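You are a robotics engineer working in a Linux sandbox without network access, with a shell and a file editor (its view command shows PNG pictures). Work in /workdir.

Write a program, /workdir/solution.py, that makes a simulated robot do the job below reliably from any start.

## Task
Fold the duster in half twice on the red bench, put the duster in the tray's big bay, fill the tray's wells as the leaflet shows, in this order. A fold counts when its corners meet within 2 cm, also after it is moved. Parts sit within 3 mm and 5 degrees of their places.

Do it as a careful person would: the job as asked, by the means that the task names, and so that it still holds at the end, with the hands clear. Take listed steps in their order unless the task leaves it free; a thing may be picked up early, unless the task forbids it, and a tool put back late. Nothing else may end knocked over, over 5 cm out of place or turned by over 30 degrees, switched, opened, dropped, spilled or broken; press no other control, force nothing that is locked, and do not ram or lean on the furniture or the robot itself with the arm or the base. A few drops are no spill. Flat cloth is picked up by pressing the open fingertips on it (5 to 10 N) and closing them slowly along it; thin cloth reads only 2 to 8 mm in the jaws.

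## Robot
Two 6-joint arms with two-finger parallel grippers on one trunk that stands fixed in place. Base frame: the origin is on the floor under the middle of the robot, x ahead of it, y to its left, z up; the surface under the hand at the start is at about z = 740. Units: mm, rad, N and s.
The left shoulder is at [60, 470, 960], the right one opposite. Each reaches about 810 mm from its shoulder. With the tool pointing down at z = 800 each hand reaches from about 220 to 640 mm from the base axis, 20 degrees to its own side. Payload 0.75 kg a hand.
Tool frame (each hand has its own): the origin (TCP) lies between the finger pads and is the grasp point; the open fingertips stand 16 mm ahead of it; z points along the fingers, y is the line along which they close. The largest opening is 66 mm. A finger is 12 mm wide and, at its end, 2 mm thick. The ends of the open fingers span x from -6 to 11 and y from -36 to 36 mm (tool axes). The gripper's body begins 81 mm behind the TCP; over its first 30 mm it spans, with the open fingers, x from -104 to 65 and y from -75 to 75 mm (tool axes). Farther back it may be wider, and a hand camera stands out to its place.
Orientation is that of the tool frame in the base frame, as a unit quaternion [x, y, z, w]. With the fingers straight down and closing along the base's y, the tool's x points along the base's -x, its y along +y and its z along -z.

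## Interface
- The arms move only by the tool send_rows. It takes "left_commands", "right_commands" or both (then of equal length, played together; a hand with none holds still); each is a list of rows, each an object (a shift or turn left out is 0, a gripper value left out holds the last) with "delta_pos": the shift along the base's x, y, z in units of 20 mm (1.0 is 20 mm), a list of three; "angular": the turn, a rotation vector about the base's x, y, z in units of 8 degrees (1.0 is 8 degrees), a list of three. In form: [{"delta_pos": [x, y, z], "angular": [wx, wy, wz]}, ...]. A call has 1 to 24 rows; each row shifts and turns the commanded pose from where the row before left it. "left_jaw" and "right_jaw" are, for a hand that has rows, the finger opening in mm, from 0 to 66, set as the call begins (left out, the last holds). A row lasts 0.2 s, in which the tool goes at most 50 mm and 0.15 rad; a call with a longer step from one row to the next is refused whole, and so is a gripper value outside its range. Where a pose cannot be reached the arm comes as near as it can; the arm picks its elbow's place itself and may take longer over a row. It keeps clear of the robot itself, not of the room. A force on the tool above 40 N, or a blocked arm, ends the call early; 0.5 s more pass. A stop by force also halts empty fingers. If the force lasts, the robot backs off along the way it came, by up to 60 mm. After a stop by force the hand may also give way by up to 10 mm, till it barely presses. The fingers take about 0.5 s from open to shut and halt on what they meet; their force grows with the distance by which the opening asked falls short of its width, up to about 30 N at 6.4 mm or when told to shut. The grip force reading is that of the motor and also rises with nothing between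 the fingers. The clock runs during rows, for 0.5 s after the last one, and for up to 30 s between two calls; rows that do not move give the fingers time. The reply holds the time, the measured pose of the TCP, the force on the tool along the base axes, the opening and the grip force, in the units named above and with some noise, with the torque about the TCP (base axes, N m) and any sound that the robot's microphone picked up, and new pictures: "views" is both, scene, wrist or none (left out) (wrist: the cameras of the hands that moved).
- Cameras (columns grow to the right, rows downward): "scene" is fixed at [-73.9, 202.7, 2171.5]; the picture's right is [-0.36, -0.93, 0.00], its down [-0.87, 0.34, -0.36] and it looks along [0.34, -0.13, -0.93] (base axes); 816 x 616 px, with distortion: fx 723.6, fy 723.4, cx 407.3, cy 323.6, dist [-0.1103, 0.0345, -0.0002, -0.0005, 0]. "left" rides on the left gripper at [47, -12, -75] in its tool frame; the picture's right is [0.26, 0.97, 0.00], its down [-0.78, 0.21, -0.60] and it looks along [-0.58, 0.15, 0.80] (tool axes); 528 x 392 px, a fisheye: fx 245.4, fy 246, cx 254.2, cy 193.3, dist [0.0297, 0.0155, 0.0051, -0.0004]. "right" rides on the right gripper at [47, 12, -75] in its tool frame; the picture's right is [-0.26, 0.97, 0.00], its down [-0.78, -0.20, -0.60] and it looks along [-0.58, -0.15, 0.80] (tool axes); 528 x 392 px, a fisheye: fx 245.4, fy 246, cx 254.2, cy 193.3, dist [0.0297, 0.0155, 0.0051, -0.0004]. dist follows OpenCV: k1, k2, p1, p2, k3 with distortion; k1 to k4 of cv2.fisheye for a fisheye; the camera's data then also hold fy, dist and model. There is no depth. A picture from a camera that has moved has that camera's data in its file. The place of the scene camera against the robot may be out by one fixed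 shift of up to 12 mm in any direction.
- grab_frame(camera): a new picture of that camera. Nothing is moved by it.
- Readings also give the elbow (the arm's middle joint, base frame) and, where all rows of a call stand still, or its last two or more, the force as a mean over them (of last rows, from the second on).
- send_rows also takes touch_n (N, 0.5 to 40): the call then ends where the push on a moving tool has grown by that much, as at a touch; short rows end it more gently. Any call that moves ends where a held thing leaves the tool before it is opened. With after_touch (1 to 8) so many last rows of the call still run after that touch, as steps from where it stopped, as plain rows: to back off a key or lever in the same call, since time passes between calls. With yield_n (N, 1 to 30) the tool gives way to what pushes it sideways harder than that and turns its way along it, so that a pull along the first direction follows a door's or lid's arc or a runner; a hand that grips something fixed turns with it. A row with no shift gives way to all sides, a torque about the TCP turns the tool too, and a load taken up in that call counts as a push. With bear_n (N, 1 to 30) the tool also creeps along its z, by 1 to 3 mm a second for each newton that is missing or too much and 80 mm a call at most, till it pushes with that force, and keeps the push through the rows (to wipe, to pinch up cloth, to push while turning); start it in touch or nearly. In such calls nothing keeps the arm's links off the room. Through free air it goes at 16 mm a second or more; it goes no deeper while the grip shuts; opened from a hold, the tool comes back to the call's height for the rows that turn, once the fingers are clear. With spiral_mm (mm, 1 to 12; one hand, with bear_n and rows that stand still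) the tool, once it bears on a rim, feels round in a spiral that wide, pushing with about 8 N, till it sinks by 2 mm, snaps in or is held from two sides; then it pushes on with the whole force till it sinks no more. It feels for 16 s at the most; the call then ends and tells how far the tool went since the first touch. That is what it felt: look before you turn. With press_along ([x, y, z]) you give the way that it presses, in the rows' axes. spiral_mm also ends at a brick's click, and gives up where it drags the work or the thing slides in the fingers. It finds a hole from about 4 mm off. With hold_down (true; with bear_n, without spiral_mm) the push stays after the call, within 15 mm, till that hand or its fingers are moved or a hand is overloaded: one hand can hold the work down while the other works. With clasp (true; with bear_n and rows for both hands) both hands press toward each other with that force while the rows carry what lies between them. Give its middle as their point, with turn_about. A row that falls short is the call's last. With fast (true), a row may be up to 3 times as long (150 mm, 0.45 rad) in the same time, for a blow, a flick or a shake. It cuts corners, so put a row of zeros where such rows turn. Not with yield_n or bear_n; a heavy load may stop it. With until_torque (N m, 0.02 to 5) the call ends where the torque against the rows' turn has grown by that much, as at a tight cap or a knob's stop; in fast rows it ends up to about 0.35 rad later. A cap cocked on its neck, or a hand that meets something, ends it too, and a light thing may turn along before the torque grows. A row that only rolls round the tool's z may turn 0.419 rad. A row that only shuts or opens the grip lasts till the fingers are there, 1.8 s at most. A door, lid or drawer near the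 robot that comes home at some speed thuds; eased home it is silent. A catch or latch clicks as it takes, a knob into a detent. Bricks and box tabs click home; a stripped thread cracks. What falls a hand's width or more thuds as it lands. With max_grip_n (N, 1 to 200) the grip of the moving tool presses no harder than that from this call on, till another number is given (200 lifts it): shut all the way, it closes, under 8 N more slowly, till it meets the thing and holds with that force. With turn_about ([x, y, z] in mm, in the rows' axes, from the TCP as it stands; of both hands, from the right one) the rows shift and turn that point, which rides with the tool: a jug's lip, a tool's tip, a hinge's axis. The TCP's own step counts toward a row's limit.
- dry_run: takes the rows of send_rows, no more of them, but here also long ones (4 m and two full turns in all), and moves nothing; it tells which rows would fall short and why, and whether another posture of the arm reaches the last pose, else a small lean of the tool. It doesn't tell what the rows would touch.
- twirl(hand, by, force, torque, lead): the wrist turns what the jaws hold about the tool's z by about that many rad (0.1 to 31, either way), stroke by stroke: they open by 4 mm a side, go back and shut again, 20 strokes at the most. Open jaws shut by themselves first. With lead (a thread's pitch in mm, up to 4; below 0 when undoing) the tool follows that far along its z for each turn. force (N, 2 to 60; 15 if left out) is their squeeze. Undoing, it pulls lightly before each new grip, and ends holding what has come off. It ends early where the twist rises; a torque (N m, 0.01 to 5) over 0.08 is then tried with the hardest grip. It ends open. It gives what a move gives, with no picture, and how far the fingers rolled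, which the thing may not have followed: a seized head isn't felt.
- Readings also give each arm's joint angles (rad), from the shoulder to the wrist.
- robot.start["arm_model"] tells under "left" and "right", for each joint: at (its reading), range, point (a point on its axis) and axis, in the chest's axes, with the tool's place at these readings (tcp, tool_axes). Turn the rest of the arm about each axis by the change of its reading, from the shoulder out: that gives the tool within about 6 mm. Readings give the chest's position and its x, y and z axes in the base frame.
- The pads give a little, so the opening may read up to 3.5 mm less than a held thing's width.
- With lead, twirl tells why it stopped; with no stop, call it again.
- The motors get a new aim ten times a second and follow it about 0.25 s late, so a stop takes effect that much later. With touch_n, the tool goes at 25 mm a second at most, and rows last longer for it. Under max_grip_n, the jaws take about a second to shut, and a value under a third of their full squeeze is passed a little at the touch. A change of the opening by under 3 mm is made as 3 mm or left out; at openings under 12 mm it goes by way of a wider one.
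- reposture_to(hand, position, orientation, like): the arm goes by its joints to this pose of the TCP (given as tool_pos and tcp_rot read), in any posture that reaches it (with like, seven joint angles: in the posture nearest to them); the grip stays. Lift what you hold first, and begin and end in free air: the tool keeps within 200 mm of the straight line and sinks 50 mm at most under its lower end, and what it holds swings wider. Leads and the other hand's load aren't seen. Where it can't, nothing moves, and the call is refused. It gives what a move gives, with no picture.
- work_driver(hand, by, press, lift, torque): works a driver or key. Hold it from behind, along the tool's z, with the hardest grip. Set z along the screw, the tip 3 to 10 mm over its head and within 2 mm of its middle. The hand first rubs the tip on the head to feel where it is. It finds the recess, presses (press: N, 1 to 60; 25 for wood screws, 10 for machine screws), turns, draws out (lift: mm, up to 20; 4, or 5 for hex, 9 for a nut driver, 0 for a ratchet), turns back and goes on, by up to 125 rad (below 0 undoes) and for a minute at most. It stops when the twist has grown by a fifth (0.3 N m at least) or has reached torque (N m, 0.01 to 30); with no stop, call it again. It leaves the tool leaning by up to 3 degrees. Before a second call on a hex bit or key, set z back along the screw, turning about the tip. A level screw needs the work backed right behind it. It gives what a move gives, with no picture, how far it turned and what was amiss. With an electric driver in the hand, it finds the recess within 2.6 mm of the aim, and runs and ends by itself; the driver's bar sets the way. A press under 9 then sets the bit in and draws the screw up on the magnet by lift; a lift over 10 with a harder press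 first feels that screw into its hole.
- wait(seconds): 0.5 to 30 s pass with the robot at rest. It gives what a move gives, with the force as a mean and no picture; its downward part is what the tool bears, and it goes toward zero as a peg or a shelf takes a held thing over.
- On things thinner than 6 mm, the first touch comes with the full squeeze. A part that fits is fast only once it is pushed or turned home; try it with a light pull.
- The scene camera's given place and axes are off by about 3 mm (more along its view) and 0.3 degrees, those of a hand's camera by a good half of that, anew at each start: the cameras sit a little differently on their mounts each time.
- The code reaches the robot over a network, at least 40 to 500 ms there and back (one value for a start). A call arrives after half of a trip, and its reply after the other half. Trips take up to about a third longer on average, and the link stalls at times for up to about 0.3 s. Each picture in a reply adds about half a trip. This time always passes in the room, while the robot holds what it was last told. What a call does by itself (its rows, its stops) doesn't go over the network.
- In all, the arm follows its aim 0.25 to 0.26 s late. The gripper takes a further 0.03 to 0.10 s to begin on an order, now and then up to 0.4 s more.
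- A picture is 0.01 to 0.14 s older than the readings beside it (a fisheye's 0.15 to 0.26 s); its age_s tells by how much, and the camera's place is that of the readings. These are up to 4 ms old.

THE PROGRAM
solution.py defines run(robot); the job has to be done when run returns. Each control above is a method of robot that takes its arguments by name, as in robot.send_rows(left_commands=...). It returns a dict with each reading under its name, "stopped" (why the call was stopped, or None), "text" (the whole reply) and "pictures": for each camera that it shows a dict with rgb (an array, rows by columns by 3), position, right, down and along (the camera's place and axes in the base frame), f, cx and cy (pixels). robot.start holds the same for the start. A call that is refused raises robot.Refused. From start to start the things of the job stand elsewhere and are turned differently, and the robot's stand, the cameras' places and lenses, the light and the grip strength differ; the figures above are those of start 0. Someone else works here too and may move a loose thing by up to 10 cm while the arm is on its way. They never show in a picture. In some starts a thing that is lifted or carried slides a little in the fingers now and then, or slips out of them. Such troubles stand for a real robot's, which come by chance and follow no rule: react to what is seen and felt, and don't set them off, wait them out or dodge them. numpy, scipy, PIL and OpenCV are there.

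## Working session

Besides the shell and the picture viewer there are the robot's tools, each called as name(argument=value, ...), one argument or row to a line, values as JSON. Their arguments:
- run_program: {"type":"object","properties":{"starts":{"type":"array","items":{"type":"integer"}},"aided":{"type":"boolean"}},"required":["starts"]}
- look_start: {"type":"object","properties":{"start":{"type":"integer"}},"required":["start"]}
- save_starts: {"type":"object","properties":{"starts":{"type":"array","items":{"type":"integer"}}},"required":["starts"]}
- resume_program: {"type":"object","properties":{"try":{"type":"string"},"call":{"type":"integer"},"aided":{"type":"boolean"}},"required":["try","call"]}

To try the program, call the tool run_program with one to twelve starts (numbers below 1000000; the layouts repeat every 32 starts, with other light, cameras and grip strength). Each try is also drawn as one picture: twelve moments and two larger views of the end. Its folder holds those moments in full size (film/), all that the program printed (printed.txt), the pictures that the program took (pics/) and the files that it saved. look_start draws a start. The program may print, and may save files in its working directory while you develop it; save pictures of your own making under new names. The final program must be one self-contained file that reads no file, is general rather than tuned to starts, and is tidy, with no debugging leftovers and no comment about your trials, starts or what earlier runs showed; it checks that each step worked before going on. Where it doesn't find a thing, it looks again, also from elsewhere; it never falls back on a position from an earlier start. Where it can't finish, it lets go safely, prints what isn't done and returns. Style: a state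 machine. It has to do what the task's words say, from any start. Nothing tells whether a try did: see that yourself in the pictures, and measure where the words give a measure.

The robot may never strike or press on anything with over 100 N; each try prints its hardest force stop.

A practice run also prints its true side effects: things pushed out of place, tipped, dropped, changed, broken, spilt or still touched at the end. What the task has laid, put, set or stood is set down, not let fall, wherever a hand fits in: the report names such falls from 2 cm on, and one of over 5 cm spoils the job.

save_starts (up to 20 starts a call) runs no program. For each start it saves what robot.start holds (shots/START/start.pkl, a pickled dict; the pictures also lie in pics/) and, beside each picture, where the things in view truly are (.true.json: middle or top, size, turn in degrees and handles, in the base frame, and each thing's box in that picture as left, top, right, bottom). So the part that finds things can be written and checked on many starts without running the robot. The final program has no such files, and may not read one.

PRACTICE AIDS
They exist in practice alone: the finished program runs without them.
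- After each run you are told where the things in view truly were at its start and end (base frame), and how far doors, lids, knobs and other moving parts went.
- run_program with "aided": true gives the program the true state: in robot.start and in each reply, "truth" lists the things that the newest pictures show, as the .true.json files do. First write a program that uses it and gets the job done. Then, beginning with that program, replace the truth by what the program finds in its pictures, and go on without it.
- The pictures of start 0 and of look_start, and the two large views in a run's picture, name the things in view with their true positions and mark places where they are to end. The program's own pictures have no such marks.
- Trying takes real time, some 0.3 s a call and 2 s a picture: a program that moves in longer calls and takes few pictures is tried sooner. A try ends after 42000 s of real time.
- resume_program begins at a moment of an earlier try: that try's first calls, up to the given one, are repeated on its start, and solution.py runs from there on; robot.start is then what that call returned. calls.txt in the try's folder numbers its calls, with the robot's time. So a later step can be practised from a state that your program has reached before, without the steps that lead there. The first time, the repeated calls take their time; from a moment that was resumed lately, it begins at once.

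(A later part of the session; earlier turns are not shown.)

run_program(
  starts=[34,35,41,54,53,46,49,33,50,43],
  aided=true,
)

```text
start 34: the program ran to its end; ended at 1425 s after 849 calls; force stops 1, the hardest at 71 N; side effects: none; picture: runs/048_start34/film.png
truly, at the start (base frame, mm): duster middle [424.0, 24.0, 756.0], its own corners [[374.0, 139.0, 741.0], [428.0, 52.0, 741.0], [540.0, -75.0, 741.0], [369.0, -31.0, 741.0]], 28% lying open; red bench top [590.0, 0.0, 740.0], turned -90.0 degrees; tray's big bay top [531.0, -305.0, 748.0], turned -90.0 degrees; oil bottle middle [562.0, 277.0, 785.0], turned 127.0 degrees; beeswax tin middle [434.0, 355.0, 758.0], turned -161.0 degrees; soap bottle middle [307.0, 137.0, 785.0], turned 36.0 degrees; black filler stick middle [438.0, 263.0, 768.0], turned -83.0 degrees; red filler stick middle [629.0, 354.0, 768.0], turned 22.0 degrees; cream filler stick middle [547.0, 397.0, 768.0], turned 122.0 degrees; cork rubber middle [761.0, 399.0, 765.0], turned -66.0 degrees; wooden kit tray middle [468.0, -305.0, 756.0], turned -90.0 degrees
truly, at the end (base frame, mm): duster middle [551.0, -354.0, 756.0], its own corners [[458.0, -310.0, 755.0], [462.0, -314.0, 755.0], [460.0, -324.0, 759.0], [457.0, -313.0, 750.0]], 19% lying open; red bench top [590.0, 0.0, 740.0], turned -90.0 degrees; tray's big bay top [525.0, -312.0, 748.0], turned -89.0 degrees; oil bottle middle [381.0, -247.0, 793.0], turned 91.0 degrees; beeswax tin middle [382.0, -315.0, 766.0], turned 162.0 degrees; soap bottle middle [383.0, -383.0, 793.0], turned 28.0 degrees; black filler stick middle [434.0, 458.0, 768.0], turned -94.0 degrees; red filler stick middle [629.0, 354.0, 768.0], turned 22.0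 degrees; cream filler stick middle [547.0, 397.0, 768.0], turned 122.0 degrees; cork rubber middle [333.0, -377.0, 789.0], turned -87.0 degrees; wooden kit tray middle [462.0, -314.0, 756.0], turned -89.0 degrees

start 35: the program ran to its end; ended at 1260 s after 641 calls; force stops 0; side effects: none; picture: runs/048_start35/film.png
truly, at the start (base frame, mm): duster middle [518.0, -63.0, 756.0], its own corners [[445.0, 23.0, 741.0], [501.0, -57.0, 740.0], [627.0, -187.0, 741.0], [463.0, -45.0, 743.0]], 27% lying open; red bench top [590.0, -100.0, 740.0], turned -90.0 degrees; tray's big bay top [531.0, -405.0, 748.0], turned -90.0 degrees; oil bottle middle [700.0, 301.0, 785.0], turned 159.0 degrees; beeswax tin middle [442.0, 166.0, 758.0], turned -165.0 degrees; soap bottle middle [307.0, 291.0, 785.0], turned 91.0 degrees; black filler stick middle [586.0, 153.0, 768.0], turned -157.0 degrees; red filler stick middle [641.0, 239.0, 768.0], turned 174.0 degrees; cream filler stick middle [658.0, 166.0, 768.0], turned -71.0 degrees; cork rubber middle [484.0, 240.0, 765.0], turned 102.0 degrees
truly, at the end (base frame, mm): duster middle [463.0, 36.0, 743.0], its own corners [[535.0, 195.0, 743.0], [315.0, 175.0, 741.0], [328.0, -121.0, 758.0], [539.0, -111.0, 742.0]], 79% lying open; red bench top [590.0, -100.0, 740.0], turned -90.0 degrees; tray's big bay top [531.0, -405.0, 748.0], turned -90.0 degrees; oil bottle middle [700.0, 301.0, 785.0], turned 159.0 degrees; beeswax tin middle [438.0, 360.0, 758.0], turned -121.0 degrees; soap bottle middle [338.0, 420.0, 785.0], turned 118.0 degrees; black filler stick middle [577.0, 458.0, 768.0], turned -90.0 degrees; red filler stick middle [669.0, 460.0, 749.0], turned -180.0 degrees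; cream filler stick middle [652.0, 379.0, 768.0], turned 14.0 degrees; cork rubber middle [475.0, 460.0, 765.0], turned 89.0 degrees; wooden kit tray middle [468.0, -405.0, 756.0], turned -90.0 degrees

start 41: the program ran to its end; ended at 320 s after 196 calls; force stops 0; side effects: none; picture: runs/048_start41/film.png
truly, at the start (base frame, mm): duster middle [566.0, -36.0, 757.0], its own corners [[491.0, 70.0, 743.0], [550.0, 9.0, 741.0], [670.0, -139.0, 741.0], [524.0, -24.0, 776.0]], 21% lying open; red bench top [690.0, -50.0, 740.0], turned -90.0 degrees; tray's big bay top [631.0, -355.0, 748.0], turned -90.0 degrees; oil bottle middle [477.0, 84.0, 785.0], turned -81.0 degrees; beeswax tin middle [706.0, 173.0, 758.0], turned -22.0 degrees; soap bottle middle [541.0, 240.0, 785.0], turned 150.0 degrees; black filler stick middle [568.0, 92.0, 768.0], turned -81.0 degrees; red filler stick middle [491.0, 404.0, 768.0], turned -154.0 degrees; cream filler stick middle [694.0, 355.0, 768.0], turned 36.0 degrees; cork rubber middle [588.0, 355.0, 765.0], turned -76.0 degrees; wooden kit tray middle [568.0, -355.0, 756.0], turned -90.0 degrees
truly, at the end (base frame, mm): duster middle [566.0, -36.0, 757.0], its own corners [[491.0, 70.0, 743.0], [550.0, 9.0, 741.0], [670.0, -139.0, 741.0], [524.0, -24.0, 776.0]], 21% lying open; red bench top [690.0, -50.0, 740.0], turned -90.0 degrees; tray's big bay top [631.0, -355.0, 748.0], turned -90.0 degrees; oil bottle middle [477.0, 84.0, 785.0], turned -81.0 degrees; beeswax tin middle [706.0, 173.0, 758.0], turned -22.0 degrees; soap bottle middle [541.0, 240.0, 785.0], turned 150.0 degrees; black filler stick middle [568.0, 92.0, 768.0], turned -81.0 degrees; red filler stick middle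 [491.0, 404.0, 768.0], turned -154.0 degrees; cream filler stick middle [694.0, 355.0, 768.0], turned 36.0 degrees; cork rubber middle [595.0, 464.0, 765.0], turned -99.0 degrees; wooden kit tray middle [568.0, -355.0, 756.0], turned -90.0 degrees

start 54: the program ran to its end; ended at 1224 s after 515 calls; force stops 1, the hardest at 44 N; side effects: none; picture: runs/048_start54/film.png
truly, at the start (base frame, mm): duster middle [506.0, 67.0, 755.0], its own corners [[482.0, 208.0, 742.0], [515.0, 98.0, 741.0], [614.0, -60.0, 741.0], [429.0, 93.0, 741.0]], 28% lying open; red bench top [590.0, 50.0, 740.0], turned -90.0 degrees; tray's big bay top [531.0, -255.0, 748.0], turned -90.0 degrees; oil bottle middle [442.0, 487.0, 785.0], turned 83.0 degrees; beeswax tin middle [616.0, 336.0, 758.0], turned 38.0 degrees; soap bottle middle [311.0, 432.0, 785.0], turned 178.0 degrees; black filler stick middle [522.0, 355.0, 768.0], turned 7.0 degrees; red filler stick middle [478.0, 411.0, 768.0], turned -10.0 degrees; cream filler stick middle [396.0, 343.0, 768.0], turned 170.0 degrees; cork rubber middle [633.0, 427.0, 765.0], turned 68.0 degrees; wooden kit tray middle [468.0, -255.0, 756.0], turned -90.0 degrees
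truly, at the end (base frame, mm): duster middle [492.0, -9.0, 757.0], its own corners [[390.0, 1.0, 754.0], [503.0, -82.0, 746.0], [510.0, 33.0, 747.0], [528.0, 136.0, 752.0]], 28% lying open; red bench top [590.0, 50.0, 740.0], turned -90.0 degrees; tray's big bay top [531.0, -255.0, 748.0], turned -90.0 degrees; beeswax tin middle [616.0, 336.0, 758.0], turned 38.0 degrees; soap bottle middle [311.0, 432.0, 785.0], turned 178.0 degrees; black filler stick middle [522.0, 355.0, 768.0], turned 7.0 degrees; cork rubber middle [633.0, 427.0, 765.0], turned 68.0 degrees; wooden kit tray middle [468.0, -255.0, 756.0], turned -90.0 degrees

start 53: the program ran to its end; ended at 867 s after 444 calls; force stops 0; side effects: none; picture: runs/048_start53/film.png
truly, at the start (base frame, mm): duster middle [623.0, -59.0, 757.0], its own corners [[571.0, 30.0, 741.0], [616.0, -45.0, 741.0], [713.0, -195.0, 741.0], [572.0, -4.0, 768.0]], 25% lying open; red bench top [640.0, -50.0, 740.0], turned -90.0 degrees; tray's big bay top [581.0, -355.0, 748.0], turned -90.0 degrees; oil bottle middle [707.0, 234.0, 785.0], turned 40.0 degrees; beeswax tin middle [457.0, 79.0, 758.0], turned 98.0 degrees; soap bottle middle [686.0, 149.0, 785.0], turned 84.0 degrees; black filler stick middle [498.0, 291.0, 768.0], turned -166.0 degrees; red filler stick middle [344.0, 390.0, 768.0], turned -56.0 degrees; cream filler stick middle [428.0, 244.0, 768.0], turned 144.0 degrees; cork rubber middle [359.0, 288.0, 765.0], turned 159.0 degrees; wooden kit tray middle [518.0, -355.0, 756.0], turned -90.0 degrees
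truly, at the end (base frame, mm): duster middle [603.0, -383.0, 754.0], its own corners [[523.0, -304.0, 756.0], [525.0, -323.0, 749.0], [532.0, -314.0, 749.0], [520.0, -315.0, 755.0]], 25% lying open; red bench top [640.0, -50.0, 740.0], turned -90.0 degrees; tray's big bay top [581.0, -355.0, 748.0], turned -90.0 degrees; oil bottle middle [707.0, 234.0, 785.0], turned 40.0 degrees; beeswax tin middle [464.0, 384.0, 758.0], turned 145.0 degrees; soap bottle middle [683.0, 346.0, 785.0], turned 62.0 degrees; black filler stick middle [501.0, 463.0, 768.0], turned -179.0 degrees; red filler stick middle [344.0, 390.0, 768.0], turned -56.0 degrees; cream filler stick middle [441.0, 543.0, 768.0], turned -171.0 degrees; cork rubber middle [342.0, 482.0, 765.0], turned -178.0 degrees; wooden kit tray middle [518.0, -355.0, 756.0], turned -90.0 degrees

start 46: the program ran to its end; ended at 2229 s after 1280 calls; force stops 0; side effects: none; picture: runs/048_start46/film.png
truly, at the start (base frame, mm): duster middle [515.0, -49.0, 753.0], its own corners [[457.0, 64.0, 741.0], [518.0, -9.0, 746.0], [634.0, -186.0, 741.0], [431.0, -58.0, 741.0]], 31% lying open; red bench top [590.0, -100.0, 740.0], turned -90.0 degrees; tray's big bay top [531.0, -405.0, 748.0], turned -90.0 degrees; oil bottle middle [456.0, 288.0, 785.0], turned -108.0 degrees; beeswax tin middle [553.0, 159.0, 758.0], turned -35.0 degrees; soap bottle middle [585.0, 289.0, 785.0], turned 151.0 degrees; black filler stick middle [312.0, 20.0, 768.0], turned 64.0 degrees; red filler stick middle [324.0, 274.0, 768.0], turned -66.0 degrees; cream filler stick middle [384.0, 115.0, 768.0], turned -67.0 degrees; cork rubber middle [490.0, 398.0, 765.0], turned 55.0 degrees; wooden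 kit tray middle [468.0, -405.0, 756.0], turned -90.0 degrees
truly, at the end (base frame, mm): duster middle [388.0, -635.0, 756.0], its own corners [[443.0, -540.0, 752.0], [444.0, -542.0, 751.0], [379.0, -574.0, 752.0], [444.0, -555.0, 764.0]], 23% lying open; red bench top [590.0, -100.0, 740.0], turned -90.0 degrees; tray's big bay top [398.0, -594.0, 748.0], turned -160.0 degrees; oil bottle middle [412.0, -437.0, 793.0], turned 147.0 degrees; beeswax tin middle [348.0, -460.0, 766.0], turned -129.0 degrees; soap bottle middle [285.0, -484.0, 793.0], turned 42.0 degrees; black filler stick middle [400.0, -372.0, 776.0], turned -70.0 degrees; red filler stick middle [360.0, -386.0, 776.0], turned -160.0 degrees; cream filler stick middle [307.0, -207.0, 749.0], turned 41.0 degrees; cork rubber middle [264.0, -423.0, 773.0], turned 21.0 degrees; wooden kit tray middle [376.0, -535.0, 756.0], turned -160.0 degrees

start 49: the program ran to its end; ended at 1869 s after 965 calls; force stops 0; side effects: none; picture: runs/048_start49/film.png
truly, at the start (base frame, mm): duster middle [503.0, -114.0, 754.0], its own corners [[458.0, -2.0, 741.0], [503.0, -95.0, 741.0], [600.0, -250.0, 741.0], [422.0, -106.0, 741.0]], 30% lying open; red bench top [590.0, -150.0, 740.0], turned -90.0 degrees; tray's big bay top [531.0, -455.0, 748.0], turned -90.0 degrees; oil bottle middle [652.0, 97.0, 785.0], turned -73.0 degrees; beeswax tin middle [569.0, 59.0, 758.0], turned 42.0 degrees; soap bottle middle [401.0, 235.0, 785.0], turned 127.0 degrees; black filler stick middle [321.0, 101.0, 768.0], turned -40.0 degrees; red filler stick middle [451.0, 358.0, 768.0], turned 53.0 degrees; cream filler stick middle [537.0, 229.0, 768.0], turned 13.0 degrees; cork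 rubber middle [293.0, 340.0, 765.0], turned -12.0 degrees
truly, at the end (base frame, mm): duster middle [539.0, -473.0, 754.0], its own corners [[480.0, -395.0, 749.0], [477.0, -390.0, 771.0], [508.0, -351.0, 760.0], [469.0, -420.0, 754.0]], 26% lying open; red bench top [590.0, -150.0, 740.0], turned -90.0 degrees; tray's big bay top [521.0, -456.0, 748.0], turned -88.0 degrees; oil bottle middle [375.0, -392.0, 793.0], turned -100.0 degrees; beeswax tin middle [378.0, -461.0, 766.0], turned 28.0 degrees; soap bottle middle [381.0, -529.0, 793.0], turned 104.0 degrees; black filler stick middle [328.0, -383.0, 773.0], turned -89.0 degrees; red filler stick middle [312.0, -427.0, 776.0], turned 2.0 degrees; cream filler stick middle [314.0, -469.0, 776.0], turned -88.0 degrees; cork rubber middle [316.0, -529.0, 773.0], turned -88.0 degrees; wooden kit tray middle [458.0, -458.0, 756.0], turned -88.0 degrees

start 33: the program ran to its end; ended at 1398 s after 754 calls; force stops 0; side effects: none; picture: runs/048_start33/film.png
truly, at the start (base frame, mm): duster middle [446.0, 20.0, 756.0], its own corners [[381.0, 109.0, 741.0], [427.0, 23.0, 740.0], [536.0, -110.0, 741.0], [404.0, 47.0, 755.0]], 25% lying open; red bench top [590.0, 0.0, 740.0], turned -90.0 degrees; tray's big bay top [531.0, -305.0, 748.0], turned -90.0 degrees; oil bottle middle [349.0, 535.0, 785.0], turned -66.0 degrees; beeswax tin middle [296.0, 303.0, 758.0], turned 84.0 degrees; soap bottle middle [503.0, 525.0, 785.0], turned -138.0 degrees; black filler stick middle [569.0, 447.0, 768.0], turned 129.0 degrees; red filler stick middle [766.0, 416.0, 768.0], turned 10.0 degrees; cream filler stick middle [461.0, 318.0, 768.0], turned -81.0 degrees; cork rubber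 middle [309.0, 435.0, 765.0], turned -19.0 degrees; wooden kit tray middle [468.0, -305.0, 756.0], turned -90.0 degrees
truly, at the end (base frame, mm): duster middle [512.0, -336.0, 754.0], its own corners [[455.0, -233.0, 753.0], [462.0, -260.0, 752.0], [447.0, -250.0, 760.0], [474.0, -340.0, 752.0]], 26% lying open; red bench top [590.0, 0.0, 740.0], turned -90.0 degrees; tray's big bay top [533.0, -304.0, 748.0], turned -91.0 degrees; oil bottle middle [390.0, -234.0, 793.0], turned -134.0 degrees; beeswax tin middle [390.0, -303.0, 766.0], turned 20.0 degrees; soap bottle middle [390.0, -370.0, 793.0], turned 154.0 degrees; black filler stick middle [326.0, -221.0, 776.0], turned -1.0 degrees; red filler stick middle [325.0, -266.0, 776.0], turned -90.0 degrees; cream filler stick middle [325.0, -308.0, 776.0], turned 178.0 degrees; cork rubber middle [323.0, -367.0, 773.0], turned -91.0 degrees; wooden kit tray middle [470.0, -304.0, 756.0], turned -91.0 degrees

start 50: the program ran to its end; ended at 791 s after 415 calls; force stops 0; side effects: none; picture: runs/048_start50/film.png
truly, at the start (base frame, mm): duster middle [531.0, -23.0, 756.0], its own corners [[486.0, 87.0, 741.0], [523.0, -11.0, 741.0], [608.0, -186.0, 741.0], [490.0, 13.0, 743.0]], 29% lying open; red bench top [640.0, -50.0, 740.0], turned -90.0 degrees; tray's big bay top [581.0, -355.0, 748.0], turned -90.0 degrees; oil bottle middle [527.0, 276.0, 785.0], turned 114.0 degrees; beeswax tin middle [413.0, 464.0, 758.0], turned -5.0 degrees; soap bottle middle [644.0, 410.0, 785.0], turned -152.0 degrees; black filler stick middle [677.0, 143.0, 768.0], turned -142.0 degrees; red filler stick middle [519.0, 166.0, 768.0], turned -74.0 degrees; cream filler stick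 middle [758.0, 321.0, 768.0], turned -99.0 degrees; cork rubber middle [412.0, 259.0, 765.0], turned 180.0 degrees; wooden kit tray middle [518.0, -355.0, 756.0], turned -90.0 degrees
truly, at the end (base frame, mm): duster middle [395.0, 121.0, 743.0], its own corners [[321.0, -40.0, 743.0], [325.0, -31.0, 741.0], [327.0, 278.0, 741.0], [319.0, 268.0, 746.0]], 49% lying open; red bench top [640.0, -50.0, 740.0], turned -90.0 degrees; tray's big bay top [581.0, -355.0, 748.0], turned -90.0 degrees; oil bottle middle [564.0, 344.0, 785.0], turned 120.0 degrees; beeswax tin middle [413.0, 464.0, 758.0], turned -5.0 degrees; soap bottle middle [644.0, 410.0, 785.0], turned -152.0 degrees; black filler stick middle [686.0, 487.0, 768.0], turned -128.0 degrees; red filler stick middle [523.0, 464.0, 768.0], turned 1.0 degrees; cream filler stick middle [758.0, 321.0, 768.0], turned -99.0 degrees; cork rubber middle [342.0, 522.0, 765.0], turned -170.0 degrees; wooden kit tray middle [518.0, -355.0, 756.0], turned -90.0 degrees

start 43: the program ran to its end; ended at 1249 s after 589 calls; force stops 0; side effects: none; picture: runs/048_start43/film.png
truly, at the start (base frame, mm): duster middle [461.0, -91.0, 758.0], its own corners [[450.0, 31.0, 741.0], [466.0, -70.0, 740.0], [528.0, -226.0, 741.0], [384.0, -91.0, 741.0]], 29% lying open; red bench top [590.0, -100.0, 740.0], turned -90.0 degrees; tray's big bay top [531.0, -405.0, 748.0], turned -90.0 degrees; oil bottle middle [527.0, 158.0, 785.0], turned -33.0 degrees; beeswax tin middle [344.0, 168.0, 758.0], turned 42.0 degrees; soap bottle middle [449.0, 376.0, 785.0], turned -34.0 degrees; black filler stick middle [667.0, 164.0, 768.0], turned 91.0 degrees; red filler stick middle [337.0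, 231.0, 768.0], turned -103.0 degrees; cream filler stick middle [663.0, 209.0, 768.0], turned 154.0 degrees; cork rubber middle [398.0, 271.0, 765.0], turned 41.0 degrees; wooden kit tray middle [468.0, -405.0, 756.0], turned -90.0 degrees
truly, at the end (base frame, mm): duster middle [453.0, 18.0, 743.0], its own corners [[353.0, -179.0, 746.0], [292.0, 109.0, 755.0], [564.0, 210.0, 746.0], [562.0, -87.0, 751.0]], 89% lying open; red bench top [590.0, -100.0, 740.0], turned -90.0 degrees; tray's big bay top [531.0, -405.0, 748.0], turned -90.0 degrees; oil bottle middle [554.0, 401.0, 785.0], turned -12.0 degrees; beeswax tin middle [515.0, 321.0, 758.0], turned 173.0 degrees; soap bottle middle [449.0, 376.0, 785.0], turned -34.0 degrees; black filler stick middle [667.0, 164.0, 768.0], turned 91.0 degrees; red filler stick middle [330.0, 383.0, 768.0], turned -110.0 degrees; cream filler stick middle [653.0, 463.0, 768.0], turned -170.0 degrees; cork rubber middle [392.0, 462.0, 765.0], turned -1.0 degrees; wooden kit tray middle [468.0, -405.0, 756.0], turned -90.0 degrees
```

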